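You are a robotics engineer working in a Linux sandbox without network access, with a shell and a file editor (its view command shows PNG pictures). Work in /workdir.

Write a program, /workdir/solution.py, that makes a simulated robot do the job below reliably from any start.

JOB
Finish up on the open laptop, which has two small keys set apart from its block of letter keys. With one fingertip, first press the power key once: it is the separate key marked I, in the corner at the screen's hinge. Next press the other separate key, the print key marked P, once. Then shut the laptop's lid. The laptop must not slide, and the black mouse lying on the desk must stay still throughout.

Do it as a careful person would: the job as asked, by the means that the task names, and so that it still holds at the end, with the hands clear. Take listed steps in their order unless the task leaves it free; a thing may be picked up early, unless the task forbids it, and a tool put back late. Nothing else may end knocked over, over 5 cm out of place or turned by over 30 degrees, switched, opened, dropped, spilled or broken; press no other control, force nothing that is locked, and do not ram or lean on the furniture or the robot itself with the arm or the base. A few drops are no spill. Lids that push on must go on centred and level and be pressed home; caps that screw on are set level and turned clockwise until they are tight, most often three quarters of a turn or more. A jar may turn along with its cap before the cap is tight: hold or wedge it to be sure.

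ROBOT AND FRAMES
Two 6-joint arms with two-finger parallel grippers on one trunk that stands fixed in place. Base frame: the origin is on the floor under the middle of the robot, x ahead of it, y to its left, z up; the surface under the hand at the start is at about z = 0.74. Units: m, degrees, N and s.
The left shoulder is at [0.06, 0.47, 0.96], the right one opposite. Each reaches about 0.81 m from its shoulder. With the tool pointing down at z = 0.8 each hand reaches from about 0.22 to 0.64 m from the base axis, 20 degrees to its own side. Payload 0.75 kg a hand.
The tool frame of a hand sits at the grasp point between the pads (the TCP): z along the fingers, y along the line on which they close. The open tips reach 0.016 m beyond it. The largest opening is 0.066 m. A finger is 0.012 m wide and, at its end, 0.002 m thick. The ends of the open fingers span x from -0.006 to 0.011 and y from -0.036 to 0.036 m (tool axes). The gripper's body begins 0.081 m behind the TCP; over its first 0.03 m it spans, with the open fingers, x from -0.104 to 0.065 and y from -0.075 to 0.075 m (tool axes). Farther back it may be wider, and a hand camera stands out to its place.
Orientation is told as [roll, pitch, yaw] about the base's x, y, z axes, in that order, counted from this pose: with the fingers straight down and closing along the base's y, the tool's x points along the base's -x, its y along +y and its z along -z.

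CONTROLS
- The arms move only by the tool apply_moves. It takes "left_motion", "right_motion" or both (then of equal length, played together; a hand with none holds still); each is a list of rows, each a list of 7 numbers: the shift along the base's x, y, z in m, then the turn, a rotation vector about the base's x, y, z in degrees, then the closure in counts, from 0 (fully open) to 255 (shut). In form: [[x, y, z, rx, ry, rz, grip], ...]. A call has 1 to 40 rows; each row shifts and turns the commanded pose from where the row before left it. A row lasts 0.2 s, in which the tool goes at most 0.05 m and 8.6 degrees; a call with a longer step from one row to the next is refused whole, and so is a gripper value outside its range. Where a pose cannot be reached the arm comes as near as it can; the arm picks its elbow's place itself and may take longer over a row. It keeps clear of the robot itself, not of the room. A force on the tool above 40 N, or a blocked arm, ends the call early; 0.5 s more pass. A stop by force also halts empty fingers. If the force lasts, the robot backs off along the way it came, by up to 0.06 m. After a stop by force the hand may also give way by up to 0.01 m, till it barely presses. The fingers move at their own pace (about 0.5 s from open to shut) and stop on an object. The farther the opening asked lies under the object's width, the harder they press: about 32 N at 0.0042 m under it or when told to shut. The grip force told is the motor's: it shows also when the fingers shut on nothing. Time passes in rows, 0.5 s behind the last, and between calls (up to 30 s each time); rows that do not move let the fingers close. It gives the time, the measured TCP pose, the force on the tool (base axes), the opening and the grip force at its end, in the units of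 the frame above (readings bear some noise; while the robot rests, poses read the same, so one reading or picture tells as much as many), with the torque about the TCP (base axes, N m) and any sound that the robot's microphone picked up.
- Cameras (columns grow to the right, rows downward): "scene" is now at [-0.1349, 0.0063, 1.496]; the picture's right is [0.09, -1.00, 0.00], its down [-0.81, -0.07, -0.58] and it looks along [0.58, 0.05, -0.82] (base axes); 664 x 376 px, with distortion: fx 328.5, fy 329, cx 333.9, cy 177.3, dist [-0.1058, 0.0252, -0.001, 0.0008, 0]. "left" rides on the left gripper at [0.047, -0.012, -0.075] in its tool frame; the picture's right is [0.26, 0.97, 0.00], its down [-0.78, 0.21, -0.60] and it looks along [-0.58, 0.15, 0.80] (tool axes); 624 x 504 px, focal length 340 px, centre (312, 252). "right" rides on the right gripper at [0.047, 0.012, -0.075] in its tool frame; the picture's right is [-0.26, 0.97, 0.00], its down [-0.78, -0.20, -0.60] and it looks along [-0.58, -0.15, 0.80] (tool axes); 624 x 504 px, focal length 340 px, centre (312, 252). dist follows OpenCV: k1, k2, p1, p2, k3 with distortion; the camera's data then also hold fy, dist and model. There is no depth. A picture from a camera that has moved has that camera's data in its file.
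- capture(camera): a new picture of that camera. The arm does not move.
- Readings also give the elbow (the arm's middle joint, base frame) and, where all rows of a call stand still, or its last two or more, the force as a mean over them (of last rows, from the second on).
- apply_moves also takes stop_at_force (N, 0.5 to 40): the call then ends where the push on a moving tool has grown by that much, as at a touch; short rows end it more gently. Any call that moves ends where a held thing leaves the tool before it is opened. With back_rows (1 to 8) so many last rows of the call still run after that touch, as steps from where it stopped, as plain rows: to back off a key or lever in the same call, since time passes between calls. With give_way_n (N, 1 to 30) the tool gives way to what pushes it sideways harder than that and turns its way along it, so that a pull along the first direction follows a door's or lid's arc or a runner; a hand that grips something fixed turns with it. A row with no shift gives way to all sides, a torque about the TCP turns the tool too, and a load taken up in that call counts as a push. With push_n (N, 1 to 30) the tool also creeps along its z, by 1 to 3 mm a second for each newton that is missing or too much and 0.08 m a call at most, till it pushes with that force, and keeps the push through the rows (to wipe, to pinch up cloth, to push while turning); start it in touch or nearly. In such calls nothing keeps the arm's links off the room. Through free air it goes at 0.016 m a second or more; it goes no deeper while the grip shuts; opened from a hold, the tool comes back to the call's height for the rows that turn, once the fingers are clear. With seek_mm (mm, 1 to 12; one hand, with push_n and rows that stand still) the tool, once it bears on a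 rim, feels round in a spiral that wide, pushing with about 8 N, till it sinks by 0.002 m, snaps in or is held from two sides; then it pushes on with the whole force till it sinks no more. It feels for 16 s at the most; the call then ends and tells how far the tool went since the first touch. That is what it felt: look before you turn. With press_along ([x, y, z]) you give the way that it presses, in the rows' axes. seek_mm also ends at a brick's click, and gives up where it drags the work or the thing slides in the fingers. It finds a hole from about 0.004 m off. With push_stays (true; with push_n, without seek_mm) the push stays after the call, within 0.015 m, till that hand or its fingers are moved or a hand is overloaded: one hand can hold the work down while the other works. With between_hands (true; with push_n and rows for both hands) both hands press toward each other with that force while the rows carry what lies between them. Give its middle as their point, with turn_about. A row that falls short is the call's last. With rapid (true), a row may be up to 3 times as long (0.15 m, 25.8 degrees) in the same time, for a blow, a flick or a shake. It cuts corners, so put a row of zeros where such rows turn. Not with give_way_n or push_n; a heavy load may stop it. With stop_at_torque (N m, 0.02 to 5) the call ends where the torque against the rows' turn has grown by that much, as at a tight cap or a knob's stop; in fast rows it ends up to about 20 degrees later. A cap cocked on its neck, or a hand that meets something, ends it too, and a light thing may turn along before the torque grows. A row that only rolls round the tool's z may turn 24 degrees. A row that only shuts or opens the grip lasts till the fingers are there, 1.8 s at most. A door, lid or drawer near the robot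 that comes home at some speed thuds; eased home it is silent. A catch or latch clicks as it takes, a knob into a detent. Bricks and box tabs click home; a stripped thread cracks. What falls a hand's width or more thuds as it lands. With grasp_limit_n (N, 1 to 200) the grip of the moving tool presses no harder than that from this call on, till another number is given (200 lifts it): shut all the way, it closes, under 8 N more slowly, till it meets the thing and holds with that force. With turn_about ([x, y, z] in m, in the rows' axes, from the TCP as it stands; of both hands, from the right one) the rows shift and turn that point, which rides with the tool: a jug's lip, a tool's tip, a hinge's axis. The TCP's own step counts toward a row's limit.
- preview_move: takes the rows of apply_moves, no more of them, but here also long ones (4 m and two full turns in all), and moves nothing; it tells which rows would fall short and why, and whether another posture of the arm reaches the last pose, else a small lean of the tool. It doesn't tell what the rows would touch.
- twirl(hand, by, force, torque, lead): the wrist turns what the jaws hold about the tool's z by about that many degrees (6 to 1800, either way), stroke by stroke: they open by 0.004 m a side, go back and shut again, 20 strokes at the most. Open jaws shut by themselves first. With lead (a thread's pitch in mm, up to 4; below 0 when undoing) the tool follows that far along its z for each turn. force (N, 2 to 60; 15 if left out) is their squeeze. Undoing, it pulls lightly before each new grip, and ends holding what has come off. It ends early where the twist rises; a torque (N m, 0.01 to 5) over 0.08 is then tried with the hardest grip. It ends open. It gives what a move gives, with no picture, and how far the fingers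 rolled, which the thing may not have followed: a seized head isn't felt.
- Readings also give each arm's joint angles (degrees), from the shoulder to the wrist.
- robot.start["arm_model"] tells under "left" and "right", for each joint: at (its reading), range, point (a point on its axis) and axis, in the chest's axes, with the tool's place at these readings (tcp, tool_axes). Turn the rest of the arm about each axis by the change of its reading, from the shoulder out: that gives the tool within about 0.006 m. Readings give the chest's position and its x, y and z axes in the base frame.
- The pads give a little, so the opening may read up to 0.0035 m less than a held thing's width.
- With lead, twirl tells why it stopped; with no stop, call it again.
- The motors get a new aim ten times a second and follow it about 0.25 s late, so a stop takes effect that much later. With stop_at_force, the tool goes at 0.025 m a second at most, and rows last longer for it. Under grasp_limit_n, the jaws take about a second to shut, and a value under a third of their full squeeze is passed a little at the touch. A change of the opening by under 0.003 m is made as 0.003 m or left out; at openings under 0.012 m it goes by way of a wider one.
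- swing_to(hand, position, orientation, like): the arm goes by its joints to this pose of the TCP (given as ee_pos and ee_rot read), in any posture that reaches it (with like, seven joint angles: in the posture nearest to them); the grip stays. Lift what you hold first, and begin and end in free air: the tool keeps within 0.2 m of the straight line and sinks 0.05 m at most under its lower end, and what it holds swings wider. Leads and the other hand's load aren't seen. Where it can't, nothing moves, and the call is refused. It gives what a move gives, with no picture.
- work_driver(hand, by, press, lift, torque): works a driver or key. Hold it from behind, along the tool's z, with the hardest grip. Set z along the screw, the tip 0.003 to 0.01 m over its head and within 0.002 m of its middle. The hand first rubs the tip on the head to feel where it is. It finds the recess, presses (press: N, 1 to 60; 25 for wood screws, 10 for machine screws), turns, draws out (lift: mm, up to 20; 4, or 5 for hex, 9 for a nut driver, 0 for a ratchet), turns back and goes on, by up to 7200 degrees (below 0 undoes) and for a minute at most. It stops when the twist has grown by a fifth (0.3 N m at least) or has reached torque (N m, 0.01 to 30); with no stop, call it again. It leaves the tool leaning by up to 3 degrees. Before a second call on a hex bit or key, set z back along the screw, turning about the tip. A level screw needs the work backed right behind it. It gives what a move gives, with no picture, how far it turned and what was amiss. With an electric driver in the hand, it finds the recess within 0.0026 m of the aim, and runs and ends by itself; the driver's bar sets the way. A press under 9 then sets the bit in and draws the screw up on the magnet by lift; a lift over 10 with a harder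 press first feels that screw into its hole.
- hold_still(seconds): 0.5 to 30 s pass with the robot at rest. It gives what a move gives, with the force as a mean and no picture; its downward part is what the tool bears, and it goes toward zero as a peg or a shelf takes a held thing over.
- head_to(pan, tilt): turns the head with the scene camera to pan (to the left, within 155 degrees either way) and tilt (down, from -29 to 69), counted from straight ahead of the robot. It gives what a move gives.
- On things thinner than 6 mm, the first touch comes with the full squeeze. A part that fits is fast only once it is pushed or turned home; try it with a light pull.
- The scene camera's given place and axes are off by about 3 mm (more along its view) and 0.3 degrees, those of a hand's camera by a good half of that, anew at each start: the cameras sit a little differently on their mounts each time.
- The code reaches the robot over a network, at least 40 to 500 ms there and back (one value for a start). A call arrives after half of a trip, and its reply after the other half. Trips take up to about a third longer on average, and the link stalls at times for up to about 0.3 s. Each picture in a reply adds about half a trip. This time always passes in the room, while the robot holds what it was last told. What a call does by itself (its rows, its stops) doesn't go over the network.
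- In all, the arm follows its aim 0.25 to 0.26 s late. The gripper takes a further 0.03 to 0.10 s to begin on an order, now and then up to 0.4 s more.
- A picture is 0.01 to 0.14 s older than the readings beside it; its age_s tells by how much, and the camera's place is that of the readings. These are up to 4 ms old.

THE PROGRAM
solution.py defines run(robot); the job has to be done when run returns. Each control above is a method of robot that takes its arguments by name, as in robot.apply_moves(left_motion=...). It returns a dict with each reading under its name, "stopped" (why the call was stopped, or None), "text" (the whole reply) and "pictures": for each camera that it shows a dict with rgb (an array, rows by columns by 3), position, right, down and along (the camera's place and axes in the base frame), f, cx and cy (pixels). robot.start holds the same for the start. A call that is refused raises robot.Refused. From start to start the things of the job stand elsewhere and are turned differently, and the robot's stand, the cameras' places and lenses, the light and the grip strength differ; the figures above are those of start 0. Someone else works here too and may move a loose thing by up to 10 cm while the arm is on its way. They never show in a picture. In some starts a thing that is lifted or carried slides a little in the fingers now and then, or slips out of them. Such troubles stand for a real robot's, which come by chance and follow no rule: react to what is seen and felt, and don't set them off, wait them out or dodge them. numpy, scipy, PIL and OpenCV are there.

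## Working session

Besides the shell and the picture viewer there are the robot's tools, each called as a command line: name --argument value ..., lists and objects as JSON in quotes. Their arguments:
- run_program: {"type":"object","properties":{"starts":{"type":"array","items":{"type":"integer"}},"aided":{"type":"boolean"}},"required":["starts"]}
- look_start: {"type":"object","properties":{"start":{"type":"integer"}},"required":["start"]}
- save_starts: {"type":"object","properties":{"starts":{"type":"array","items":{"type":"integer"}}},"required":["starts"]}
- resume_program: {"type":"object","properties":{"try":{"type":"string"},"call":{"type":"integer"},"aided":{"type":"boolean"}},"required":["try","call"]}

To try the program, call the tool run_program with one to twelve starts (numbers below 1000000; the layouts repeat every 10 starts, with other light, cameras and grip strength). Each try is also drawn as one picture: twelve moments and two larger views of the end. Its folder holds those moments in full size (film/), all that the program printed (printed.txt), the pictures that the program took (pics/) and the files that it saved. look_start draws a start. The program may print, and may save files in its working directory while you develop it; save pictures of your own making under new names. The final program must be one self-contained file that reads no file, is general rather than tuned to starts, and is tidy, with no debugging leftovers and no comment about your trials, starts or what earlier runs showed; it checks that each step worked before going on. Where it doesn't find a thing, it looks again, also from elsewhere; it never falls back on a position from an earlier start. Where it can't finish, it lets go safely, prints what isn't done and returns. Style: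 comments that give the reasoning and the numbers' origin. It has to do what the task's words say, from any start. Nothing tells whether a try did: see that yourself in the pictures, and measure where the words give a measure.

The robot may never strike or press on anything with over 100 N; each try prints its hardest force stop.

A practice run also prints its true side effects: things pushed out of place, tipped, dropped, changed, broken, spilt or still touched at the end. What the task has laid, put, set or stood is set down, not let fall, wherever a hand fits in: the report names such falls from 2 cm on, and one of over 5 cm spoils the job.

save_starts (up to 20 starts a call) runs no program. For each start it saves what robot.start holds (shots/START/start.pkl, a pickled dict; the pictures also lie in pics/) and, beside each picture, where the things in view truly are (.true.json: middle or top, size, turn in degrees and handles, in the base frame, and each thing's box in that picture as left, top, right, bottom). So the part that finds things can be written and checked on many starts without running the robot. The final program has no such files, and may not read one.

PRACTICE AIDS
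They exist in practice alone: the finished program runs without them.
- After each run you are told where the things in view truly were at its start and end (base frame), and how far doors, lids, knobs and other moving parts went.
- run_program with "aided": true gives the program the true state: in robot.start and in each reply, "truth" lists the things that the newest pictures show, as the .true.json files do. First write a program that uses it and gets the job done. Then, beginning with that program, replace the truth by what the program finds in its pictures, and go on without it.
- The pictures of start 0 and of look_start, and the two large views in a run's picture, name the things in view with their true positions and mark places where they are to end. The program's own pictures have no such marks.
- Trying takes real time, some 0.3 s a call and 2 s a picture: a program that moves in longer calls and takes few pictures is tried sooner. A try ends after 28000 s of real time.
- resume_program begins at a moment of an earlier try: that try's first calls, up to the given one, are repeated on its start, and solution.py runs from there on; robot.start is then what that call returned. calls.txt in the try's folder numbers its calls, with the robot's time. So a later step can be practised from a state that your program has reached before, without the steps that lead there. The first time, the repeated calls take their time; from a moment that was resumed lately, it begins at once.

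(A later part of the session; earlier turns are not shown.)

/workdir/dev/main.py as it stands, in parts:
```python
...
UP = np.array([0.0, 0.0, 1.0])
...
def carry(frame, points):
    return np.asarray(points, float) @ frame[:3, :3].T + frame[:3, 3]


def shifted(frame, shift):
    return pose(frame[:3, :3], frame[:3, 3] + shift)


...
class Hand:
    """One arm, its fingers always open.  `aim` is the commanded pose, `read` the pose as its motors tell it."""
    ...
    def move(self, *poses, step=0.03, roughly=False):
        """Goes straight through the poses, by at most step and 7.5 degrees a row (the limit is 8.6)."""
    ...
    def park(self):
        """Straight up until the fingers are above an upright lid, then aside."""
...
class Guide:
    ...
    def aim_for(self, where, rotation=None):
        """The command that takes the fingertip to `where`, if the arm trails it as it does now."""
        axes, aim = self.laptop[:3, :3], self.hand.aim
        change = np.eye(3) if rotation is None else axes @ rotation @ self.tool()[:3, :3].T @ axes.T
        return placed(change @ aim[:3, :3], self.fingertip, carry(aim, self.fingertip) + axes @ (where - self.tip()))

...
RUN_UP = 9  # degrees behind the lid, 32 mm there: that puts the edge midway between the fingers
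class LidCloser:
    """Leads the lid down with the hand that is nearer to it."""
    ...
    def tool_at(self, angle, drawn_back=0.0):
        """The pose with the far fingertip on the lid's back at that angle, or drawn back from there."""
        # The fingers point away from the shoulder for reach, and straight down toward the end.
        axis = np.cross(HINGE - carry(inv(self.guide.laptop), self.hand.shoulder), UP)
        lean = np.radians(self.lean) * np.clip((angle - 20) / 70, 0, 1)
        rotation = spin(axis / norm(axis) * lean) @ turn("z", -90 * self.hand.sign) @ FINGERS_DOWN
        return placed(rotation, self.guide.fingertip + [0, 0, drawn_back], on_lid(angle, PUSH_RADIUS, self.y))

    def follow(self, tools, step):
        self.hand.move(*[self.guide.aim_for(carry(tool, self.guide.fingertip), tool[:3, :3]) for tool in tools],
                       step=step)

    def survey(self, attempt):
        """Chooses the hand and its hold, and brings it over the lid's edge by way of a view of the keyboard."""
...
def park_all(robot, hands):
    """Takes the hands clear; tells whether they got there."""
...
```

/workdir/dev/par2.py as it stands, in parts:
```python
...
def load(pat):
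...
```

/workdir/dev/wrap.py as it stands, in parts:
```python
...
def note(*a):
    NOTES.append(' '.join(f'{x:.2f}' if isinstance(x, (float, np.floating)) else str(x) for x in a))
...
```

```bash
cd /workdir; sed -n 330,690p dev/main.py
```

```text
        self.shoulder = np.add(self.model["point"][1], robot.start["chest position"])
        self.clicks, self.parked = 0, False
        self.take_readings(robot.start)
        self.aim = self.read
        self.mount = inv(self.read) @ camera_pose(robot.start["pictures"][side])

    def take_readings(self, reply):
        self.read = pose(turn("xyz", reply[f"{self.side}_ee_rot"]) @ FINGERS_DOWN, reply[f"{self.side}_ee_pos"])
        self.force = reply[f"{self.side}_wrist_force"]
        self.swivel = reply[f"{self.side}_joint angles"][0]

    def listen(self, reply):
        self.clicks += sum(line.count("click") for line in reply["text"].splitlines() if line.startswith("heard"))

    def picture(self):
        reply = self.robot.capture(camera=self.side)
        self.listen(reply)
        return reply["pictures"][self.side]

    def move(self, *poses, step=0.03, roughly=False):
        """Goes straight through the poses, by at most step and 7.5 degrees a row (the limit is 8.6)."""
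        rows, last, self.parked = [], self.aim, False
        for target in poses:
            shift = target[:3, 3] - last[:3, 3]
            twist = Rotation.from_matrix(target[:3, :3] @ last[:3, :3].T).as_rotvec(degrees=True)
            count = max(1, int(np.ceil(max(norm(shift) / step, norm(twist) / 7.5))))
            rows += [[*(shift / count).tolist(), *(twist / count).tolist(), 0]] * count
            last = target
        for first in range(0, len(rows), 40):
            reply = self.robot.apply_moves(**{f"{self.side}_motion": rows[first:first + 40]})
            self.listen(reply)
            self.take_readings(reply)
            if reply["stopped"] or "out of reach" in reply["text"] and not roughly:
                self.aim = self.read
                raise Trouble(f"the {self.side} arm fell short ({reply['stopped'] or 'out of reach'})")
        self.aim = last

    def shoulder_axis(self):
        """The axis of the second joint, which the first one carries round."""
        first, second = np.array(self.model["axis"][:2])
        return spin(np.radians(self.swivel - self.model["at"][0]) * first) @ second

    def nod_direction(self):
        """The way that the fingertip goes in a nod, for each unit of rise."""
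        way = np.cross(self.shoulder_axis(), carry(self.aim, FINGERTIP) - self.shoulder)
        return way / way[2]

    def nod(self, *rises):
        """Brings the fingertip to these heights over its present one, a row each, by the shoulder alone.

        In a straight move several joints stick and let go by turns, and the tip
        wanders by millimetres.  With one joint moving, it keeps to one line.
        """
        axis = self.shoulder_axis()
        per_metre = axis / np.cross(axis, carry(self.aim, FINGERTIP) - self.shoulder)[2]
        self.move(*[placed(spin(per_metre * rise), self.shoulder, self.shoulder) @ self.aim for rise in rises],
                  step=0.049)

    def reaches(self, tool):
        """Whether the wrist gets there with the elbow still a little bent."""
        _, shoulder, _, elbow, _, wrist, _ = np.array(self.model["point"])
        centre = carry(tool, [0, 0, -norm(wrist - self.model["tcp"])])
        return norm(centre - self.shoulder) < 0.96 * (norm(elbow - shoulder) + norm(wrist - elbow))

    def park_pose(self, yaw=0):
        """Near its own shoulder, high over the desk and out of the scene camera's way."""
        return pose(turn("z", yaw) @ FINGERS_DOWN, self.shoulder + [0.18, -0.16 * self.sign, 0.16])

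    def park(self):
        """Straight up until the fingers are above an upright lid, then aside."""
        raised = shifted(self.aim, UP * max(0.0, DECK_Z + LID_LENGTH + 0.08 - self.aim[2, 3]))
        # The right wrist may be round by half a turn, and has to unwind the way it came.
        yaw = Rotation.from_matrix(self.aim[:3, :3] @ FINGERS_DOWN).as_euler("zyx", degrees=True)[0]
        yaw = (yaw + 135) % 360 - 135 if self.side == "right" else yaw
        self.move(raised, self.park_pose(yaw / 2), self.park_pose(), roughly=True)
        # Rows are relative, so whatever one fell short by would stay; this call is absolute.
        self.take_readings(self.robot.swing_to(hand=self.side, position=self.aim[:3, 3].tolist(), orientation=[0, 0, 0],
                                               like=self.robot.start[f"{self.side}_joint angles"]))
        self.parked = True


class Guide:
    """Knows where a hand truly is in the laptop's frame, and steers one of its fingertips there."""

    def __init__(self, hand, laptop, fingertip):
        self.hand, self.laptop, self.fingertip = hand, laptop, fingertip
        self.mount = hand.mount  # where the camera truly sits on the tool
        self.correction = inv(laptop)  # from the tool's pose as read to its true one

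    def tool(self):
        return self.correction @ self.hand.read

    def camera(self):
        return self.tool() @ self.mount

    def tip(self):
        return carry(self.tool(), self.fingertip)

    def look(self, reach=FOLLOWING):
        """Takes a picture and renews the correction; the laptop is lost if the glyphs don't fit."""
        picture = self.hand.picture()
        clear = clear_of_fingers(picture, self.mount)
        # Close to the deck few glyphs may be in view; over so short a way the readings will do.
        if self.tip()[2] > 0.03 or glyphs_in_view(picture, self.camera(), clear).sum() >= 6:
            camera = locate_camera(picture, self.camera(), clear, reach)
            if camera is None:
                raise Trouble("the keys are not where they were last seen")
            self.correction = camera @ inv(self.hand.read @ self.mount)
        return picture

    def aim_for(self, where, rotation=None):
        """The command that takes the fingertip to `where`, if the arm trails it as it does now."""
        axes, aim = self.laptop[:3, :3], self.hand.aim
        change = np.eye(3) if rotation is None else axes @ rotation @ self.tool()[:3, :3].T @ axes.T
        return placed(change @ aim[:3, :3], self.fingertip, carry(aim, self.fingertip) + axes @ (where - self.tip()))

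    def steer(self, where, rotation=None, reach=FOLLOWING):
        self.hand.move(self.aim_for(where, rotation), step=0.015)
        return self.look(reach)


def glance(robot):
    return open_laptop_in(robot.capture(camera="scene")["pictures"]["scene"])


def find_laptop(robot):
    """Looks with the head as it stands, then to both sides, farther out and straight ahead."""
    for head in (None, (25, 48), (-25, 48), (0, 35), (0, 50)):
        if head:
            robot.head_to(pan=head[0], tilt=head[1])
        if found := glance(robot):
            return found
    raise Trouble("no open laptop is in sight")


def elsewhere(attempt):
    """A shift that gives each new attempt another point of view."""
    return np.array([[0, 0, 0], [-0.02, 0.04, 0], [-0.03, -0.03, 0.02], [0, 0.02, -0.03]][attempt % 4])


# ---------------------------------------------------------------- the keys

# The hand is turned round, so that its slim side faces the screen, leans away
# from the screen by 25 degrees, and is rolled so that the idle finger passes
# 14 mm (66 mm x sin 12) above the letter keys.
PRESS_TURN = turn("xyz", [12, -25, 12]) @ turn("z", 180) @ FINGERS_DOWN
HOVER = 0.002  # the stroke begins this far over the key
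# The stroke's aim lies this far under the key's top: 3 mm of travel, 3 mm for
# error in the tip's height, and 12 mm, which the soft joints turn into about
# 8 N.  So the key is driven home at once and does not dwell, and bounce, at its
# switching point.
STROKE = 0.018


class KeyPresser:
    """Presses keys with one open finger of the right hand."""

    def __init__(self, hand):
        self.hand = hand
        self.guide = self.lid_angle = None
        self.pressed = set()

    def find_keys(self, attempt):
        """Brings the hand from its parking place to a view of the whole keyboard."""
        hand = self.hand
        laptop, self.lid_angle = find_laptop(hand.robot)
        self.guide = Guide(hand, laptop, FINGERTIP)
        pictures = [hand.picture()]
        for yaw in (45, 90, 135):
            hand.move(hand.park_pose(yaw))
            pictures.append(hand.picture())
        hand.move(laptop @ placed(PRESS_TURN, FINGERTIP, POWER_KEY + [-0.07, 0, 0.27] + elsewhere(attempt)))
        self.guide.mount = fit_mount(pictures + [hand.picture()], hand.mount)
        self.guide.look(FIRST_SIGHT)

    def hover(self, key):
        """Brings the fingertip just over the key."""
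        hand, guide = self.hand, self.guide
        # The upper places lie back from the screen.  The last steps all go down,
        # so that the joints' slack is taken up before the stroke.
        guide.steer(key + [-0.04, 0, 0.14], PRESS_TURN, FIRST_SIGHT)
        offset = np.zeros(3)
        for _ in range(3):
            guide.steer(key + [-0.012, 0, 0.075], PRESS_TURN)
            for height in (0.045, 0.028, 0.018):
                slant = guide.laptop[:3, :3].T @ hand.nod_direction()
                guide.steer(key + slant * 0.018 + UP * (height - 0.018) - offset)
            hand.nod(*np.linspace(0, key[2] + HOVER - guide.tip()[2], 6)[1:])
            guide.look()
            miss = guide.tip() - key - slant * (guide.tip() - key)[2]
            if norm(miss) < 0.0045:  # a third of the key's width
                return
            offset += miss / 2  # the other half is chance
            hand.nod(0.035, 0.055)
        raise Trouble("the fingertip does not come to rest over the key")

    def press(self, name, key, attempt):
        """One stroke; a key that has answered is never pressed again, whatever happens afterward."""
        if name in self.pressed:
            return
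        hand = self.hand
        if hand.parked:
            self.find_keys(attempt)
        before = hand.clicks
        try:
            self.hover(key)
            hand.nod(key[2] - STROKE - self.guide.tip()[2])
            hand.nod(0.035, 0.055)  # the shoulder's friction swallows about 20 mm of a reversal
        finally:
            if hand.clicks > before:
                self.pressed.add(name)
            if hand.clicks > before + 1:
                print(f"The {name} key clicked {hand.clicks - before} times in its one stroke.")
        if key is POWER_KEY:
            if screen_is_lit(hand.picture(), self.guide.camera(), self.lid_angle):
                self.pressed.add(name)
            elif name in self.pressed:
                print("The power key clicked, but the screen is dark.")
        if name not in self.pressed:
            raise Trouble(f"the {name} key did not answer")


# ---------------------------------------------------------------- the lid

# The lid's edge rides between the open fingers, and only the far fingertip bears
# on it.  Nothing is gripped, so an error in the arc cannot drag the laptop.
PUSH_RADIUS = LID_LENGTH - 0.035  # the fingertip stays on the lid even with 2 cm of error
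RUN_UP = 9  # degrees behind the lid, 32 mm there: that puts the edge midway between the fingers


class LidCloser:
    """Leads the lid down with the hand that is nearer to it."""

    def __init__(self, robot, hands):
        self.robot, self.hands = robot, hands
        self.hand = self.guide = self.lean = self.y = self.angle = None

    def tool_at(self, angle, drawn_back=0.0):
        """The pose with the far fingertip on the lid's back at that angle, or drawn back from there."""
        # The fingers point away from the shoulder for reach, and straight down toward the end.
        axis = np.cross(HINGE - carry(inv(self.guide.laptop), self.hand.shoulder), UP)
        lean = np.radians(self.lean) * np.clip((angle - 20) / 70, 0, 1)
        rotation = spin(axis / norm(axis) * lean) @ turn("z", -90 * self.hand.sign) @ FINGERS_DOWN
        return placed(rotation, self.guide.fingertip + [0, 0, drawn_back], on_lid(angle, PUSH_RADIUS, self.y))

    def follow(self, tools, step):
        self.hand.move(*[self.guide.aim_for(carry(tool, self.guide.fingertip), tool[:3, :3]) for tool in tools],
                       step=step)

    def survey(self, attempt):
        """Chooses the hand and its hold, and brings it over the lid's edge by way of a view of the keyboard."""
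        laptop, self.angle = find_laptop(self.robot)
        hand = self.hand = min(self.hands, key=lambda hand: norm(hand.shoulder - carry(laptop, HINGE)))
        guide = self.guide = Guide(hand, laptop, FINGERTIP * [1, hand.sign, 1])
        # As upright and as near the lid's middle as the arm's length allows.
        for self.lean, self.y in [(lean, hand.sign * y) for lean in range(10, 31, 5) for y in (0.04, 0.07, 0.10)]:
            if hand.reaches(shifted(laptop @ self.tool_at(self.angle + RUN_UP), 0.04 * UP)):
                break
        # The camera looks inward from beside the fingers, so the hand stands over the keyboard's end.
        view = np.array([-0.01, 0.15 * hand.sign, 0.33]) + elsewhere(attempt)
        hand.move(laptop @ pose(turn("z", -90 * hand.sign) @ FINGERS_DOWN, view))
        guide.look(FIRST_SIGHT)
        self.follow([self.tool_at(self.angle + RUN_UP, 0.11)], 0.03)
        self.follow([self.tool_at(self.angle + RUN_UP, 0.07)], 0.015)
        # Seen from here, the edge gives its place between the fingers whatever error the correction has left.
        picture = hand.picture()
        angle = lid_angle_in(picture, guide.camera(), self.angle + np.arange(-8, 8, 0.2),
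                             clear_of_fingers(picture, guide.mount))
        if angle is None:
            raise Trouble("the lid's edge is not under the hand")
        self.angle = angle

    def lead_down(self):
        """Takes the edge between the fingers and follows its arc until the lid is nearly shut."""
        start = self.angle + RUN_UP
        self.follow([self.tool_at(start, 0.07), self.tool_at(start)], 0.012)
        # One degree a row (2 cm/s) until the finger bears on the lid, then two.
        angles = np.r_[np.arange(start, max(6, self.angle - 5), -1.0), np.arange(self.angle - 5, 6, -2.0)]
        try:
            self.follow([self.tool_at(angle) for angle in angles], 0.02)
        finally:
            x, _, z = self.guide.tip() - HINGE
            self.angle = min(self.angle, np.degrees(np.arctan2(z, -x)))

    def ease_home(self):
        """Lowers the fingertip by 3 mm at a time until it stalls, which has to be at the height of a shut lid."""
        hand, free = self.hand, self.hand.force[2]
        for _ in range(20):
            before = hand.read[2, 3]
            hand.move(shifted(hand.aim, -0.003 * UP), step=0.001)
            free = min(free, hand.force[2])
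            if before - hand.read[2, 3] < 0.0015 and hand.force[2] > free + 4:
                # 15 mm is the most that the correction can be out by this far from where it was taken.
                if abs(self.guide.tip()[2] - HINGE[2] - LID_THICKNESS) < 0.015:
                    return
        raise Trouble("the lid does not come home")

    def shut(self, attempt):
        if self.guide is None or glance(self.robot):
            self.survey(attempt)
        else:  # part way down the lid hides the keys; it stands where the finger left it
            self.follow([self.tool_at(self.angle + RUN_UP, 0.11)], 0.03)
        self.lead_down()
        self.ease_home()
        self.hand.park()
        if glance(self.robot):
            raise Trouble("the laptop is still open")


# ---------------------------------------------------------------- the job

def park_all(robot, hands):
    """Takes the hands clear; tells whether they got there."""
    for hand in hands:
        for _ in range(ATTEMPTS):
            try:
                if not hand.parked:
                    hand.park()
            except (Trouble, robot.Refused) as trouble:
                print(f"Parking the {hand.side} hand: {trouble}.")
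    return all(hand.parked for hand in hands)


def persist(robot, hands, name, step):
    """Tries a step until it works, each time anew from the parking places; tells whether it did."""
    for attempt in range(ATTEMPTS):
        try:
            step(attempt)
            return True
        except (Trouble, robot.Refused) as trouble:
            print(f"While trying to {name}: {trouble}.")
            if not park_all(robot, hands):
                break
    return False


def run(robot):
    hands = Hand(robot, "left"), Hand(robot, "right")
    presser, closer = KeyPresser(hands[1]), LidCloser(robot, hands)

    def shut_lid(attempt):
        if not park_all(robot, hands):
            raise Trouble("a hand is in the lid's way")
        closer.shut(attempt)

    steps = {"press the power key": lambda attempt: presser.press("power", POWER_KEY, attempt),
             "press the print key": lambda attempt: presser.press("print", PRINT_KEY, attempt),
             "shut the lid": shut_lid}
    left_to_do = list(steps)
    if park_all(robot, hands):
        while left_to_do and persist(robot, hands, left_to_do[0], steps[left_to_do[0]]):
            left_to_do.pop(0)
    if not park_all(robot, hands):
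        left_to_do.append("take the hands clear")
    print(f"Not done: {', '.join(left_to_do)}." if left_to_do else "Both keys were pressed and the lid is shut.")
```

```bash
cd /workdir; cat dev/exp36.py; cat dev/v.py; cat dev/wrap.py; cat dev/par2.py; cat dev/mouse.py
```

```text
def run(robot):
    hands = left, hand = Hand(robot, "left"), Hand(robot, "right")
    park_all(robot, hands)
    rng = np.random.default_rng(int(robot.start['right_ee_pos'][0] * 1e4))
    def T(n, k='now', d=np.nan): return {t['name']: t for t in robot.last.get('truth', [])}.get(n, {}).get(k, d)
    P = KeyPresser(hand); G = None; troubles = 0; names = list(PLAN); offset = np.zeros(3); H = 0.021
    for k in range(COUNT):
        if troubles > 8: break
        if k % len(names) == 0: rng.shuffle(names)
        sn = names[k % len(names)]; V = PLAN[sn]
        ROT = turn("xyz", V.get('rot', [12, -25, 12])) @ turn("z", 180) @ FINGERS_DOWN
        key = POWER_KEY + np.r_[V.get('off', [0, 0]), 0] / 1000
        try:
            if G is None:
                hand.park(); P.find_keys(0); G = P.guide; G.steer(key + [-0.04, 0, 0.14], PRESS_TURN, FIRST_SIGHT)
                G.steer(key + [-0.02, 0, 0.09], PRESS_TURN)
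            hand.move(G.aim_for(key + [-0.012, 0, 0.075], ROT), step=0.02)
            slant = G.laptop[:3, :3].T @ hand.nod_direction()
            pic = G.steer(key + slant * H + UP * 0.024 - offset)
            lit = int(screen_is_lit(pic, G.camera(), T('laptop lid', d=104)))
            hand.move(G.aim_for(key + slant * H + UP * 0.010 - offset), step=0.015)
            G.steer(key + slant * H - offset)
            robot.log[:] = robot.log[-1:]
            cA = hand.clicks
            for n in range(V.get('nods', 1)):
                if n == 0 or (G.tip() - key)[2] > V['gap'] + 0.002: hand.nod(*np.linspace(0, key[2] + V['gap'] - G.tip()[2], 4)[1:])
            l0, c0, p0, stop = T('laptop lid'), hand.clicks, (G.tip() - POWER_KEY) * 1e3, 0
            k0 = T('laptop power key') * 1e3
            miss = G.tip() - key - slant * ((G.tip() - key)[2] + 0.003); offset += 0.3 * miss
            if norm(miss) < 0.005 and p0[2] > -2:
                try: hand.nod(*V.get('go', lambda z: [-z - 0.016])((G.tip() - key)[2]))
                except Trouble: stop = 1
            else: sn = 'skip'
            c1, p1 = hand.clicks, (G.tip() - POWER_KEY) * 1e3
            try: hand.nod(0.035, 0.055)
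            except Trouble: stop = 2; hand.nod(0.035, 0.055)
            note('PAR', sn, lit, c1 - c0, hand.clicks - c1, stop, l0, T('laptop lid'), *p0, *p1, n, k0, c0 - cA)
            if stop: note('RES stop'); G = None
        except (Trouble, robot.Refused) as e:
            note('RES trouble', sn, str(e)[:100]); G = None; troubles += 1
    hand.park()
COUNT = 132
def to(end): return lambda z: [-z - end / 1000]
PLAN = {f'g{g}e{e}': dict(gap=g / 1000, go=to(e), off=[1.5, 1.5]) for g, e in ((6, 16), (9, 16), (9, 12), (13, 12), (5, 21), (8, 21))}


# ---- development wrapper
import pickle
np.set_printoptions(precision=1, suppress=True, linewidth=170)
NOTES = []
def note(*a):
    NOTES.append(' '.join(f'{x:.2f}' if isinstance(x, (float, np.floating)) else str(x) for x in a))
class Spy:
    def __init__(s, r):
        s.r = r; s.start = r.start; s.Refused = r.Refused; s.log = []; s.last = r.start
    def __getattr__(s, n):
        def call(**k):
            rep = getattr(s.r, n)(**k)
            heard = [l for l in rep['text'].split('\n') if l.startswith('heard')]
            if heard: note('   ', heard[0], 'call', len(s.log))
            if rep.get('stopped'): note('STOPPED', rep['stopped'])
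            if 'time' in rep: s.last = rep
            if n == 'capture':
                rep['reading'] = {a: b for a, b in s.last.items() if a not in ('pictures', 'truth')}
                s.log.append((k['camera'], rep))
            return rep
        return call
def _tr(robot):
    T = {t['name']: t for t in robot.last.get('truth', [])}
    return 'lid %s' % T.get('laptop lid', {}).get('now') if T else ''
def _after(cls, name, fn):
    old = getattr(cls, name)
    def new(self, *a, **k):
        try: r = old(self, *a, **k)
        except Exception as e: note('EXC in', name, repr(e)); raise
        fn(self, r, *a); return r
    setattr(cls, name, new)
_look = Guide.look
def look(self, reach=FOLLOWING):
    before = self.tip()
    r = _look(self, reach)
    note(f'#{len(self.hand.robot.log)-1} tip', self.tip() * 1e3, 'change', (self.tip() - before) * 1e3, _tr(self.hand.robot))
    return r
Guide.look = look
_after(KeyPresser, 'hover', lambda s, r, key: note('HOVER', (s.guide.tip() - key) * 1e3, 'rot', Rotation.from_matrix(s.guide.tool()[:3, :3] @ PRESS_TURN.T).as_rotvec(degrees=True)))
def _lid(tag):
    def f(s, r, *a):
        t = s.guide.tip() - HINGE
        note(tag, 'angle', s.angle, 'lean', s.lean, s.y, 'r', norm(t[[0, 2]]) * 1e3, 'ang', np.degrees(np.arctan2(t[2], -t[0])), 'y', t[1] * 1e3, 'h', (t[2] - LID_THICKNESS) * 1e3, s.hand.force, _tr(s.hand.robot))
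    return f
for _n in ('survey', 'follow', 'ease_home'): _after(LidCloser, _n, _lid(_n.upper()))
_find = find_laptop
def find_laptop(robot):
    r = _find(robot); note('FOUND', r[0][:3, 3] * 1e3, r[1], _tr(robot)); return r
_run = run
def run(robot):
    spy = Spy(robot)
    try: _run(spy)
    finally:
        pickle.dump(spy.log, open('log.pkl', 'wb')); open('notes.txt', 'w').write('\n'.join(NOTES) + '\n')
import sys,glob,numpy as np
def load(pat):
    out=[]
    for f in sorted(glob.glob(pat)):
        L=[l.split() for l in open(f+'/notes.txt') if l.startswith('PAR')]
        for r,q in zip(L,L[1:]):
            if r[1]=='skip': continue
            lit,c,u,stop=map(int,r[2:6]); flip=int(q[2])!=lit
            kind='good' if c+u==1 and flip else 'none' if c+u==0 else 'bad'
            out.append(dict(v=r[1],start=int(f.split('start')[1]),kind=kind,c=c+u,flip=flip,p0=np.array(r[8:11],float),p1=np.array(r[11:14],float),x=[float(a) for a in r[14:]]))
    return out
if __name__=='__main__':
  np.set_printoptions(precision=1,suppress=True)
  for pat in sys.argv[1:]:
    D=load(f'runs/{pat}*')
    for v in sorted({d['v'] for d in D}):
        E=[d for d in D if d['v']==v]
        print(pat,v,len(E),'bad',sum(d['kind']=='bad' for d in E),'none',sum(d['kind']=='none' for d in E),'p0',np.mean([d['p0'] for d in E],0),np.std([d['p0'] for d in E],0),'p1',np.mean([d['p1'] for d in E],0),np.std([d['p1'] for d in E],0))
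    for name,fn,edges in (('p0z',lambda d:d['p0'][2],[-2,1,2,3,4,5,6,7,8,10,13,30]),('p1x',lambda d:d['p1'][0],[-9,-3,-2,-1,0,1,2,3,9]),('p1y',lambda d:d['p1'][1],[-9,-3,-2,-1,0,1,2,3,9]),('p1z',lambda d:d['p1'][2],[-9,-6.5,-6,-5.5,-5,-4.5,-4,-3,9])):
        print(' ',name,' '.join(f"{a}:{sum(d['kind']=='bad' for d in D if a<=fn(d)<b)}+{sum(d['kind']=='none' for d in D if a<=fn(d)<b)}/{sum(a<=fn(d)<b for d in D)}" for a,b in zip(edges,edges[1:])))
import pickle,sys
for r in sys.argv[1:]:
    out=[];last=None;first=None
    for i,(cam,rep) in enumerate(pickle.load(open(r+'/log.pkl','rb'))):
        T={t['name']:t for t in rep.get('truth',[])}
        m=T.get('mouse')
        if m:
            v=(m['centre'][0],m['centre'][1],m['yaw'])
            first=first or v
            if v!=last: out.append(f"{i}{cam[0]}[{T.get('laptop lid',{}).get('now')}]:{(v[0]-first[0])*1e3:.0f},{(v[1]-first[1])*1e3:.0f},{v[2]-first[2]:.0f}")
            last=v
    print(r[5:],' '.join(out[1:][-14:]))
```

```bash
cd /workdir; python dev/par2.py 037 036 035; cat > dev/a37.py <<'E'
import sys; sys.path.insert(0,'dev')
from par2 import *
for run in ('035','036','037'):
    D=load(f'runs/{run}*')
    print(run)
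    for s in sorted({d['start'] for d in D}):
        E=[d for d in D if d['start']==s]
        n=len(E)
        print('  start',s,n,'bad',sum(d['kind']=='bad' for d in E),'by third',[sum(d['kind']=='bad' for d in E[i*n//3:(i+1)*n//3]) for i in range(3)],'p1',np.mean([d['p1'] for d in E],0).round(1), ''.join({'good':'.','none':'o','bad':'F' if d['flip'] else 'X'}[d['kind']] for d in E))
E
python dev/a37.py
```

```text
037 g13e12 233 bad 26 none 1 p0 [ 3.4  3.3 14. ] [1.3 1.1 4.1] p1 [-1.3 -0.8 -5.9] [1.3 1.  0.5]
037 g5e21 232 bad 24 none 1 p0 [1.4 1.8 6.5] [1.2 1.2 4.3] p1 [-1.2 -0.7 -6.2] [1.4 1.1 0.5]
037 g6e16 229 bad 20 none 0 p0 [1.7 2.  7.4] [1.2 1.2 4.1] p1 [-1.3 -0.7 -6. ] [1.4 1.1 0.5]
037 g8e21 230 bad 24 none 0 p0 [2.1 2.3 8.9] [1.1 1.1 3.1] p1 [-1.1 -0.7 -6.2] [1.5 1.  0.5]
037 g9e12 227 bad 22 none 2 p0 [2.3 2.4 9.8] [1.1 1.2 3.4] p1 [-1.4 -0.9 -5.9] [1.3 1.2 0.5]
037 g9e16 234 bad 25 none 2 p0 [ 2.5  2.6 10.2] [1.  1.1 3.7] p1 [-1.3 -0.7 -6. ] [1.3 1.1 0.5]
  p0z -2:2+0/3 1:1+0/1 2:0+0/14 3:1+0/35 4:5+1/67 5:12+0/126 6:12+1/140 7:15+0/168 8:29+1/348 10:42+0/287 13:22+2/183
  p1x -9:18+3/154 -3:29+0/226 -2:37+1/362 -1:37+0/405 0:18+0/197 1:1+2/34 2:1+0/7 3:0+0/0
  p1y -9:3+3/27 -3:6+0/128 -2:43+0/405 -1:47+0/513 0:37+0/231 1:4+2/61 2:1+0/18 3:0+1/2
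  p1z -9:32+3/231 -6.5:43+0/419 -6:59+1/553 -5.5:6+0/164 -5:1+1/12 -4.5:0+0/3 -4:0+1/1 -3:0+0/2
036 g0 125 bad 34 none 0 p0 [-0.9 -0.7  0.6] [0.9 1.  1.3] p1 [-2.1 -2.  -5.9] [1.1 1.  0.5]
036 g10 137 bad 11 none 0 p0 [ 1.6  1.4 10.1] [1.  1.  1.6] p1 [-1.9 -2.1 -5.9] [1.1 0.9 0.5]
036 g5 137 bad 3 none 0 p0 [0.3 0.4 5. ] [0.9 1.1 1.5] p1 [-2.  -1.9 -5.9] [1.  1.  0.5]
036 g5neg 140 bad 5 none 23 p0 [-1.7 -2.3  5.3] [1.  1.1 1.5] p1 [-4.  -5.  -6.1] [1.2 1.4 0.5]
036 g5pos 137 bad 6 none 0 p0 [3.4 3.4 5. ] [0.9 1.  1.6] p1 [ 1.1  1.  -5.9] [0.9 1.  0.5]
036 g5slow 138 bad 36 none 1 p0 [0.5 0.5 5.5] [1.  0.9 1.5] p1 [-1.9 -2.  -5.7] [1.1 0.9 0.5]
036 old 133 bad 12 none 0 p0 [-0.6 -0.4  1.9] [1.  1.  1.4] p1 [-2. -2. -6.] [1.1 1.1 0.5]
  p0z -2:35+2/115 1:8+0/72 2:5+2/77 3:11+3/105 4:12+1/123 5:9+3/137 6:11+6/127 7:7+5/56 8:1+2/53 10:8+0/79 13:0+0/3
  p1x -9:20+19/229 -3:29+1/218 -2:40+4/232 -1:13+0/137 0:1+0/53 1:4+0/56 2:0+0/20 3:0+0/2
  p1y -9:12+23/226 -3:37+0/235 -2:39+0/258 -1:10+1/89 0:5+0/65 1:4+0/51 2:0+0/17 3:0+0/6
  p1z -9:12+16/120 -6.5:28+5/268 -6:39+2/359 -5.5:26+0/179 -5:2+1/18 -4.5:0+0/3 -4:0+0/0 -3:0+0/0
035 base 148 bad 5 none 5 p0 [-0.3 -2.3  4.3] [1.6 1.2 1. ] p1 [-2.4 -4.6 -5.8] [1.3 1.2 0.5]
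035 flat 142 bad 6 none 8 p0 [-1.  -1.3  5. ] [1.8 1.2 1.2] p1 [-3.5 -3.6 -6. ] [2.3 1.1 0.7]
035 half 144 bad 6 none 5 p0 [-0.4 -2.   5.5] [1.6 1.3 1.2] p1 [-3.  -4.2 -5.7] [1.3 1.3 0.4]
035 lean40 143 bad 11 none 0 p0 [-1.5 -0.7  5. ] [1.3 1.6 1.3] p1 [-3.7 -2.9 -5.8] [1.6 1.5 1.2]
035 pad 137 bad 4 none 11 p0 [-0.3 -1.7  5.4] [1.4 1.2 1.5] p1 [-2.9 -3.7 -5.8] [1.5 1.3 0.4]
035 shut 142 bad 4 none 1 p0 [-0.3 -2.   5.5] [1.4 1.3 1.3] p1 [-2.9 -4.2 -5.7] [1.3 1.3 0.5]
  p0z -2:0+0/1 1:1+0/11 2:2+0/30 3:5+1/121 4:6+6/245 5:9+8/259 6:6+6/120 7:7+3/50 8:0+6/18 10:0+0/1 13:0+0/0
  p1x -9:22+10/413 -3:7+8/207 -2:6+5/157 -1:1+6/61 0:0+1/16 1:0+0/1 2:0+0/1 3:0+0/0
  p1y -9:17+30/654 -3:9+0/119 -2:3+0/54 -1:6+0/24 0:0+0/3 1:1+0/2 2:0+0/0 3:0+0/0
  p1z -9:13+13/102 -6.5:5+9/165 -6:9+8/326 -5.5:6+0/194 -5:2+0/61 -4.5:1+0/5 -4:0+0/1 -3:0+0/2
035
  start 4 108 bad 5 by third [1, 3, 1] p1 [-3.1 -4.  -6. ] ..o......F.......o.........o....o.....F...X...o.X.................o.....o......o...................o...F....
  start 9 113 bad 3 by third [2, 0, 1] p1 [-2.8 -3.8 -5.6] ..........F......................X............................................................................F..
  start 14 92 bad 8 by third [2, 3, 3] p1 [-3.1 -4.1 -6.1] .......F..X.....................X..oo..o...X.oo..........X.o.....F.........Xo.....X.........
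  start 19 107 bad 3 by third [2, 0, 1] p1 [-2.9 -3.8 -5.8] .....X.F...........................................................................................X.......
  start 24 112 bad 8 by third [3, 4, 1] p1 [-3.1 -4.1 -5.9] ..............X.F.o........o...X.......F......................X..o.o.XX........X.....................oo.........
  start 29 109 bad 2 by third [1, 0, 1] p1 [-2.7 -3.7 -5.2] ..X.......................................................................................F..................
  start 34 104 bad 5 by third [0, 2, 3] p1 [-3.6 -4.  -6.3] .o......................o............F....F...............o............F.....oXoo...........o...o....X..
  start 39 111 bad 2 by third [1, 0, 1] p1 [-3.1 -3.8 -5.5] ........X............................................................................X.........................
036
  start 1 97 bad 8 by third [2, 3, 3] p1 [-1.8 -2.3 -6.2] ..o.X...........X.................X.......X..............F............X......F..................X
  start 4 91 bad 10 by third [4, 5, 1] p1 [-2.3 -1.7 -6.2] .o....F.......X......X....F.........F...F...........FXo...F...................o.o...X......
  start 9 97 bad 8 by third [5, 2, 1] p1 [-1.1 -2.  -5.7] ........oX..X....X....FX................X.....................F....................F.............
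  start 14 89 bad 13 by third [4, 5, 4] p1 [-2.4 -1.7 -6.3] ...X.........X.......F..X.....F....F...X.....F........o.X..X..o.oFo......o...X.F..o...o..
  start 21 93 bad 10 by third [6, 3, 1] p1 [-1.7 -2.2 -5.7] ..........X.X.X...XF....X.........X..o....................X..F..................X............
  start 24 96 bad 13 by third [6, 2, 5] p1 [-2.6 -1.9 -5.9] ..X...F..F........X.X..X.......................X.....F...........o......o.F..o...FF...XXo.....o.
  start 29 96 bad 7 by third [3, 1, 3] p1 [-1.1 -2.  -5.4] ........X...........X.......X..........X......................................X...X..X..........
  start 31 97 bad 12 by third [3, 7, 2] p1 [-1.7 -2.2 -5.6] .X...............X...........X........F...F..X.......F..XF...F...X..................X............
  start 34 95 bad 13 by third [4, 5, 4] p1 [-2.6 -1.9 -6.4] ....X..X.X..............X......F..........F....XF......Xo......FoX.F...o...X.................o.
  start 39 96 bad 13 by third [6, 4, 3] p1 [-1.2 -2.1 -5.9] ....XF...X..........X..F...F......X.....F.....X..........X.........oX...X..............X........
037
  start 1 131 bad 8 by third [3, 1, 4] p1 [-1.1 -1.  -6.4] ........................F..........X....F.......................F...............................F..F....F.............F............
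  start 4 127 bad 21 by third [3, 9, 9] p1 [-1.8 -0.3 -6.2] ....F............X.......................F........F....X.F..F.........FF..X..F.F....F..F....FF..........FX....X.o..o.....X.F.o.
  start 9 131 bad 15 by third [1, 4, 10] p1 [-0.2 -0.9 -5.7] .....................X.........................F.............X......F...........F.......FF.............X..F.FF.F...F....X.....F....
  start 14 122 bad 19 by third [2, 8, 9] p1 [-2.1 -0.4 -6.1] .........F.........................F....F..X...F.......F..FF......F.............F....F...o.........X..FF.......FXX.F.Xo..o
  start 21 91 bad 4 by third [1, 2, 1] p1 [-0.8 -1.1 -5.7] ..........................F.......................X......X...............................F.
  start 24 131 bad 17 by third [5, 8, 4] p1 [-2.2 -0.7 -6. ] .....F.............F.F.........X........F...F........FFFF........F........X........F...................FF....F.......F.............
  start 29 131 bad 7 by third [2, 2, 3] p1 [-0.2 -1.  -5.8] ...............F..............F.................F......F..................................F.X..........................F...........
  start 31 131 bad 10 by third [1, 4, 5] p1 [-0.9 -1.  -5.6] ...............F.............................................X........F.........F...F..............F.........F.......F.........F.F.
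  start 34 129 bad 16 by third [6, 4, 6] p1 [-2.4 -0.6 -6.4] ...........X...X........F..F......F......X..............X..........F.F.............F...........F..FF.....F.....F............F....
  start 39 131 bad 8 by third [0, 2, 6] p1 [-0.1 -0.8 -6. ] ............................................................F...........X.................F.....F..F...F.....F...F.................
  start 44 130 bad 16 by third [2, 7, 7] p1 [-2.2 -0.6 -6.2] ....F..F......................................F........F....FF...F.F...F...............F.F...F............FX.....F............F...
```

```bash
cd /workdir; ls runs | awk -F_ '{print $1}' | uniq -c | tail -40 | tr '\n' ' '; echo; python dev/mouse.py runs/032*; ls runs/032_start40; cat runs/032_start40/notes.txt; cat shots/0/*scene*.true.json 2>/dev/null | head -120 || ls shots/0
```

```text
      1 002       1 003       1 004       3 006       2 007       1 008       1 009       1 010       2 011       2 012       3 013       2 014       2 015       2 016       1 017       1 018       1 019       1 020       6 021       3 022       3 023      12 024       6 025       4 026       4 027      12 028       6 029       6 030      12 031      10 032       3 033      12 034       8 035      10 036      11 037 
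032_start40 20s[100.7]:1,0,0 23s[-0.0]:3,-2,5
032_start41 20s[101.1]:0,-1,0 23s[-0.0]:0,-2,0
032_start42 13r[100.6]:1,0,1 20s[100.8]:1,0,0 23s[-0.0]:2,-1,0
032_start43 23s[-0.0]:-2,-1,-4
032_start44 23s[-0.0]:1,0,0
032_start45 23s[-0.0]:0,-1,-1
032_start46 20s[100.9]:1,0,0 23s[-0.0]:1,-3,1
032_start47 13r[101.3]:0,0,-1 23s[-0.0]:0,0,0
032_start48 20s[103.0]:-1,0,0 26s[-0.0]:-2,-2,0
032_start49 13r[100.6]:0,-1,0 23s[-0.0]:2,-1,1
calls.txt
film
film.png
log.pkl
notes.txt
pics
printed.txt
solution.py
FOUND [380.  77. 759.] 99.50 lid 100.2
#6 tip [  18.4 -156.   260.1] change [-2.1 -0.3 -3.4] lid 100.2
#7 tip [  52.9 -144.7  150.5] change [-1.2 -1.1 -0.4] lid 100.2
#8 tip [  79.9 -151.7   76.7] change [-0.1  0.4  0.1] lid 100.2
#9 tip [  90.3 -148.4   44. ] change [-0.7 -0.3 -0.6] lid 100.2
#10 tip [  95.9 -147.7   29.5] change [ 0.1  0.1 -0.3] lid 100.2
#11 tip [  97.4 -146.1   22.9] change [-0.   0.1  0.8] lid 100.2
#12 tip [  93.4 -147.1    6.7] change [0. 0. 0.] lid 100.2
HOVER [1.4 2.9 3.7] rot [-1.3  1.5  0.4]
    heard: click call 13
#14 tip [  -3.4 -145.6  156.4] change [-0.2 -1.7  0.2] lid 100.5
#15 tip [  18.1 -147.    95.1] change [ 0.2 -0.1 -0.2] lid 100.5
#16 tip [  30.4 -148.3   44.3] change [-0.1 -0.2 -0.2] lid 100.5
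#17 tip [  32.5 -147.4   30. ] change [-0.1 -0.2  0.5] lid 100.5
#18 tip [  33.7 -146.6   21.2] change [-0.2 -0.  -0.1] lid 100.5
#19 tip [  31.9 -149.     8.8] change [ 0.2 -0.1  0.1] lid 100.5
HOVER [1.6 1.  5.8] rot [0.2 0.4 0.2]
    heard: click call 20
FOUND [380.  78. 759.] 100.00 lid 100.7
#21 tip [ 27.7 152.2 309.8] change [5.1 3.2 1. ] lid 100.7
FOLLOW angle 100.00 lean 10 0.10 r 301.50 ang 101.12 y 116.63 h 288.33 [-22.2, 11.9, -13.0] lid 100.7
FOLLOW angle 100.00 lean 10 0.10 r 267.88 ang 104.76 y 111.47 h 251.54 [6.4, -1.7, 6.9] lid 100.7
SURVEY angle 102.40 lean 10 0.10 r 267.88 ang 104.76 y 111.47 h 251.54 [6.4, -1.7, 6.9] lid 100.7
FOLLOW angle 102.40 lean 10 0.10 r 203.67 ang 113.68 y 107.48 h 179.02 [6.2, -1.7, 5.8] lid 100.7
FOLLOW angle 102.40 lean 10 0.10 r 198.20 ang 10.37 y 101.97 h 28.19 [3.3, -1.3, 7.2] lid 9.3
EASE_HOME angle 10.37 lean 10 0.10 r 195.65 ang 0.63 y 103.99 h -5.36 [-1.4, 1.1, 19.6] lid -0.0
```

View /workdir/start0/pics/000_scene.png

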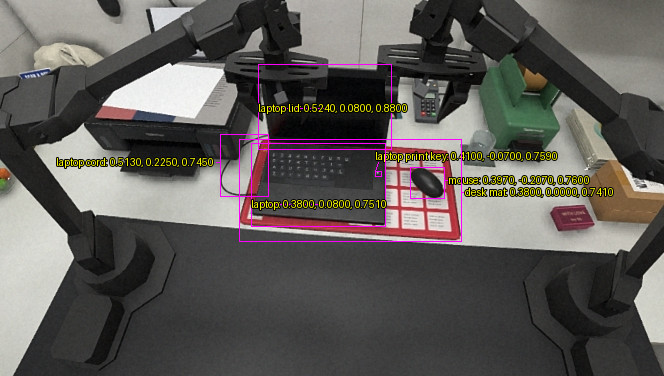

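```bash
cd /workdir; cat > dev/m2.py <<'E'
import pickle,sys
for r in sys.argv[1:]:
    L=pickle.load(open(r+'/log.pkl','rb'))
    print(r)
    for n in ('desk mat','laptop','mouse'):
        out=[];last=None;first=None
        for i,(cam,rep) in enumerate(L):
            T={t['name']:t for t in rep.get('truth',[])}
            m=T.get(n)
            if m:
                v=(*m['centre'],m['yaw'])
                first=first or v
                if v!=last: out.append(f"{i}{cam[0]}[{T.get('laptop lid',{}).get('now')}]:{(v[0]-first[0])*1e3:.0f},{(v[1]-first[1])*1e3:.0f},{(v[2]-first[2])*1e3:.0f},{v[3]-first[3]:.1f}")
                last=v
        print('  ',n,first,' '.join(out[1:][-14:]))
E
python dev/m2.py runs/032*; python - <<'E'
import pickle
L=pickle.load(open('/workdir/runs/032_start40/log.pkl','rb'))
for t in L[0][1]['truth']: print(t)
E
cat runs/032_start40/calls.txt | tail -32
```

```text
runs/032_start40
   desk mat (0.38, 0.0, 0.741, -90.0) 
   laptop (0.38, 0.08, 0.751, -90.0) 
   mouse (0.397, -0.207, 0.76, 130.0) 20s[100.7]:1,0,0,0.0 23s[-0.0]:3,-2,0,5.0
runs/032_start41
   desk mat (0.38, 0.0, 0.741, -90.0) 
   laptop (0.38, 0.08, 0.751, -90.0) 23s[-0.0]:-1,0,0,0.0
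   mouse (0.467, -0.17, 0.76, 19.0) 20s[101.1]:0,-1,0,0.0 23s[-0.0]:0,-2,0,0.0
runs/032_start42
   desk mat (0.38, -0.05, 0.741, -90.0) 
   laptop (0.38, 0.03, 0.751, -90.0) 
   mouse (0.464, -0.258, 0.76, -166.0) 13r[100.6]:1,0,0,1.0 20s[100.8]:1,0,0,0.0 23s[-0.0]:2,-1,0,0.0
runs/032_start43
   desk mat (0.38, 0.0, 0.741, -90.0) 
   laptop (0.38, 0.08, 0.751, -90.0) 
   mouse (0.319, -0.184, 0.76, 131.0) 23s[-0.0]:-2,-1,0,-4.0
runs/032_start44
   desk mat (0.43, 0.0, 0.741, -90.0) 
   laptop (0.43, 0.08, 0.751, -90.0) 
   mouse (0.501, -0.194, 0.76, 63.0) 23s[-0.0]:1,0,0,0.0
runs/032_start45
   desk mat (0.38, 0.0, 0.741, -90.0) 21l[101.4]:0,0,1,0.0
   laptop (0.38, 0.08, 0.751, -90.0) 23s[-0.0]:-1,-1,0,0.0
   mouse (0.334, -0.213, 0.76, 178.0) 23s[-0.0]:0,-1,0,-1.0
runs/032_start46
   desk mat (0.38, -0.05, 0.741, -90.0) 
   laptop (0.38, 0.03, 0.751, -90.0) 
   mouse (0.351, -0.281, 0.76, 107.0) 20s[100.9]:1,0,0,0.0 23s[-0.0]:1,-3,0,1.0
runs/032_start47
   desk mat (0.38, 0.0, 0.741, -90.0) 
   laptop (0.38, 0.08, 0.751, -90.0) 21l[101.4]:0,0,-1,0.0 23s[-0.0]:-1,-1,0,0.0
   mouse (0.327, -0.163, 0.76, 81.0) 13r[101.3]:0,0,0,-1.0 23s[-0.0]:0,0,0,0.0
runs/032_start48
   desk mat (0.38, 0.05, 0.741, -90.0) 21l[103.0]:0,-1,0,0.0
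   laptop (0.38, 0.13, 0.751, -90.0) 26s[-0.0]:-2,-1,0,0.0
   mouse (0.335, -0.16, 0.76, -152.0) 20s[103.0]:-1,0,0,0.0 26s[-0.0]:-2,-2,0,0.0
runs/032_start49
   desk mat (0.38, 0.0, 0.741, -90.0) 
   laptop (0.38, 0.08, 0.751, -90.0) 23s[-0.0]:-1,0,0,0.0
   mouse (0.482, -0.222, 0.76, -8.0) 13r[100.6]:0,-1,0,0.0 23s[-0.0]:2,-1,0,1.0
{'name': 'laptop power key', 'centre': [0.472, -0.07, 0.759], 'handles': [[0.472, -0.07, 0.762]], 'moves': 'slides', 'axis': [0.0, 0.0, -1.0], 'now': -0.0, 'shut_open': [0.0, 0.003]}
{'name': 'laptop print key', 'centre': [0.41, -0.07, 0.759], 'handles': [[0.41, -0.07, 0.762]], 'moves': 'slides', 'axis': [0.0, 0.0, -1.0], 'now': -0.0, 'shut_open': [0.0, 0.003]}
{'name': 'laptop lid', 'centre': [0.524, 0.08, 0.88], 'handles': [[0.545, 0.08, 0.998]], 'moves': 'turns', 'axis': [0.0, 1.0, 0.0], 'pivot': [0.499, 0.08, 0.764], 'now': 100.2, 'shut_open': [0.0, 105.0]}
{'name': 'mouse', 'centre': [0.397, -0.207, 0.76], 'size': [0.062, 0.103, 0.034], 'yaw': 130.0, 'tilt': 0, 'foot_top_z': [0.743, 0.777]}
{'name': 'newspaper', 'centre': [0.56, 0.52, 0.896], 'corners': [[0.691, 0.708, 0.897], [0.436, 0.712, 0.896], [0.429, 0.332, 0.896], [0.684, 0.328, 0.897]], 'top_z': 0.897, 'own_corners': [[0.436, 0.712, 0.896], [0.429, 0.332, 0.896], [0.684, 0.328, 0.897], [0.691, 0.708, 0.897]], 'lies_open': 1.0}
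{'name': 'brush water cup', 'centre': [0.515, -0.365, 0.781], 'size': [0.068, 0.068, 0.075], 'yaw': 0.0, 'tilt': 0, 'foot_top_z': [0.743, 0.819]}
38 37.9 s capture
39 38.9 s apply_moves
40 38.9 s capture
41 40.8 s apply_moves
42 40.9 s capture
43 41.8 s apply_moves
44 42.8 s apply_moves
45 50.8 s apply_moves
46 51.6 s swing_to
47 51.7 s capture
48 55.3 s apply_moves
49 55.4 s capture
50 57.5 s apply_moves
51 58.7 s apply_moves
52 58.8 s capture
53 61.0 s apply_moves
54 69.6 s apply_moves
55 74.2 s apply_moves
56 75.7 s apply_moves
57 77.0 s apply_moves
58 78.5 s apply_moves
59 79.9 s apply_moves
60 81.3 s apply_moves
61 82.7 s apply_moves
62 84.1 s apply_moves
63 85.5 s apply_moves
64 86.9 s apply_moves
65 88.3 s apply_moves
66 89.7 s apply_moves
67 95.2 s apply_moves
68 96.0 s swing_to
69 96.1 s capture
```

```bash
cd /workdir; cat > dev/exp38.py <<'E'

def run(robot):
    hands = Hand(robot, "left"), Hand(robot, "right")
    park_all(robot, hands)
    C = LidCloser(robot, hands)
    C.survey(0)
    robot.capture(camera="scene")
    def T(n): return {t['name']: t for t in robot.last.get('truth', [])}.get(n, {})
    m0, l0 = T('mouse'), T('laptop')
    def rec(tag):
        m, l = T('mouse'), T('laptop')
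        note('REC', tag, 't', robot.last['time'], 'lid', T('laptop lid').get('now'), 'mouse', (np.subtract(m['centre'], m0['centre']) * 1e3), m['yaw'] - m0['yaw'], m['tilt'], 'laptop', np.subtract(l['centre'], l0['centre']) * 1e3, l['yaw'] - l0['yaw'], l.get('tilt'), 'F', C.hand.force)
    start = C.angle + RUN_UP
    C.follow([C.tool_at(start, 0.07), C.tool_at(start)], 0.012); rec('in')
    angles = np.r_[np.arange(start, max(6, C.angle - 5), -1.0), np.arange(C.angle - 5, 6, -2.0)]
    aims = [C.guide.aim_for(carry(t, C.guide.fingertip), t[:3, :3]) for t in map(C.tool_at, angles)]
    for i in range(0, len(aims), 8):
        C.hand.move(*aims[i:i + 8], step=0.02); rec('arc')
    hand, free = C.hand, C.hand.force[2]
    for _ in range(20):
        before = hand.read[2, 3]
        hand.move(shifted(hand.aim, -0.003 * UP), step=0.001); rec('ease')
        free = min(free, hand.force[2])
        if before - hand.read[2, 3] < 0.0015 and hand.force[2] > free + 4: break
    robot.hold_still(seconds=5); rec('hold')
    hand.park(); rec('parked')
    robot.hold_still(seconds=5); rec('hold')
E
cat dev/main.py dev/exp38.py dev/wrap.py > solution.py
```

```text
(no output)
```

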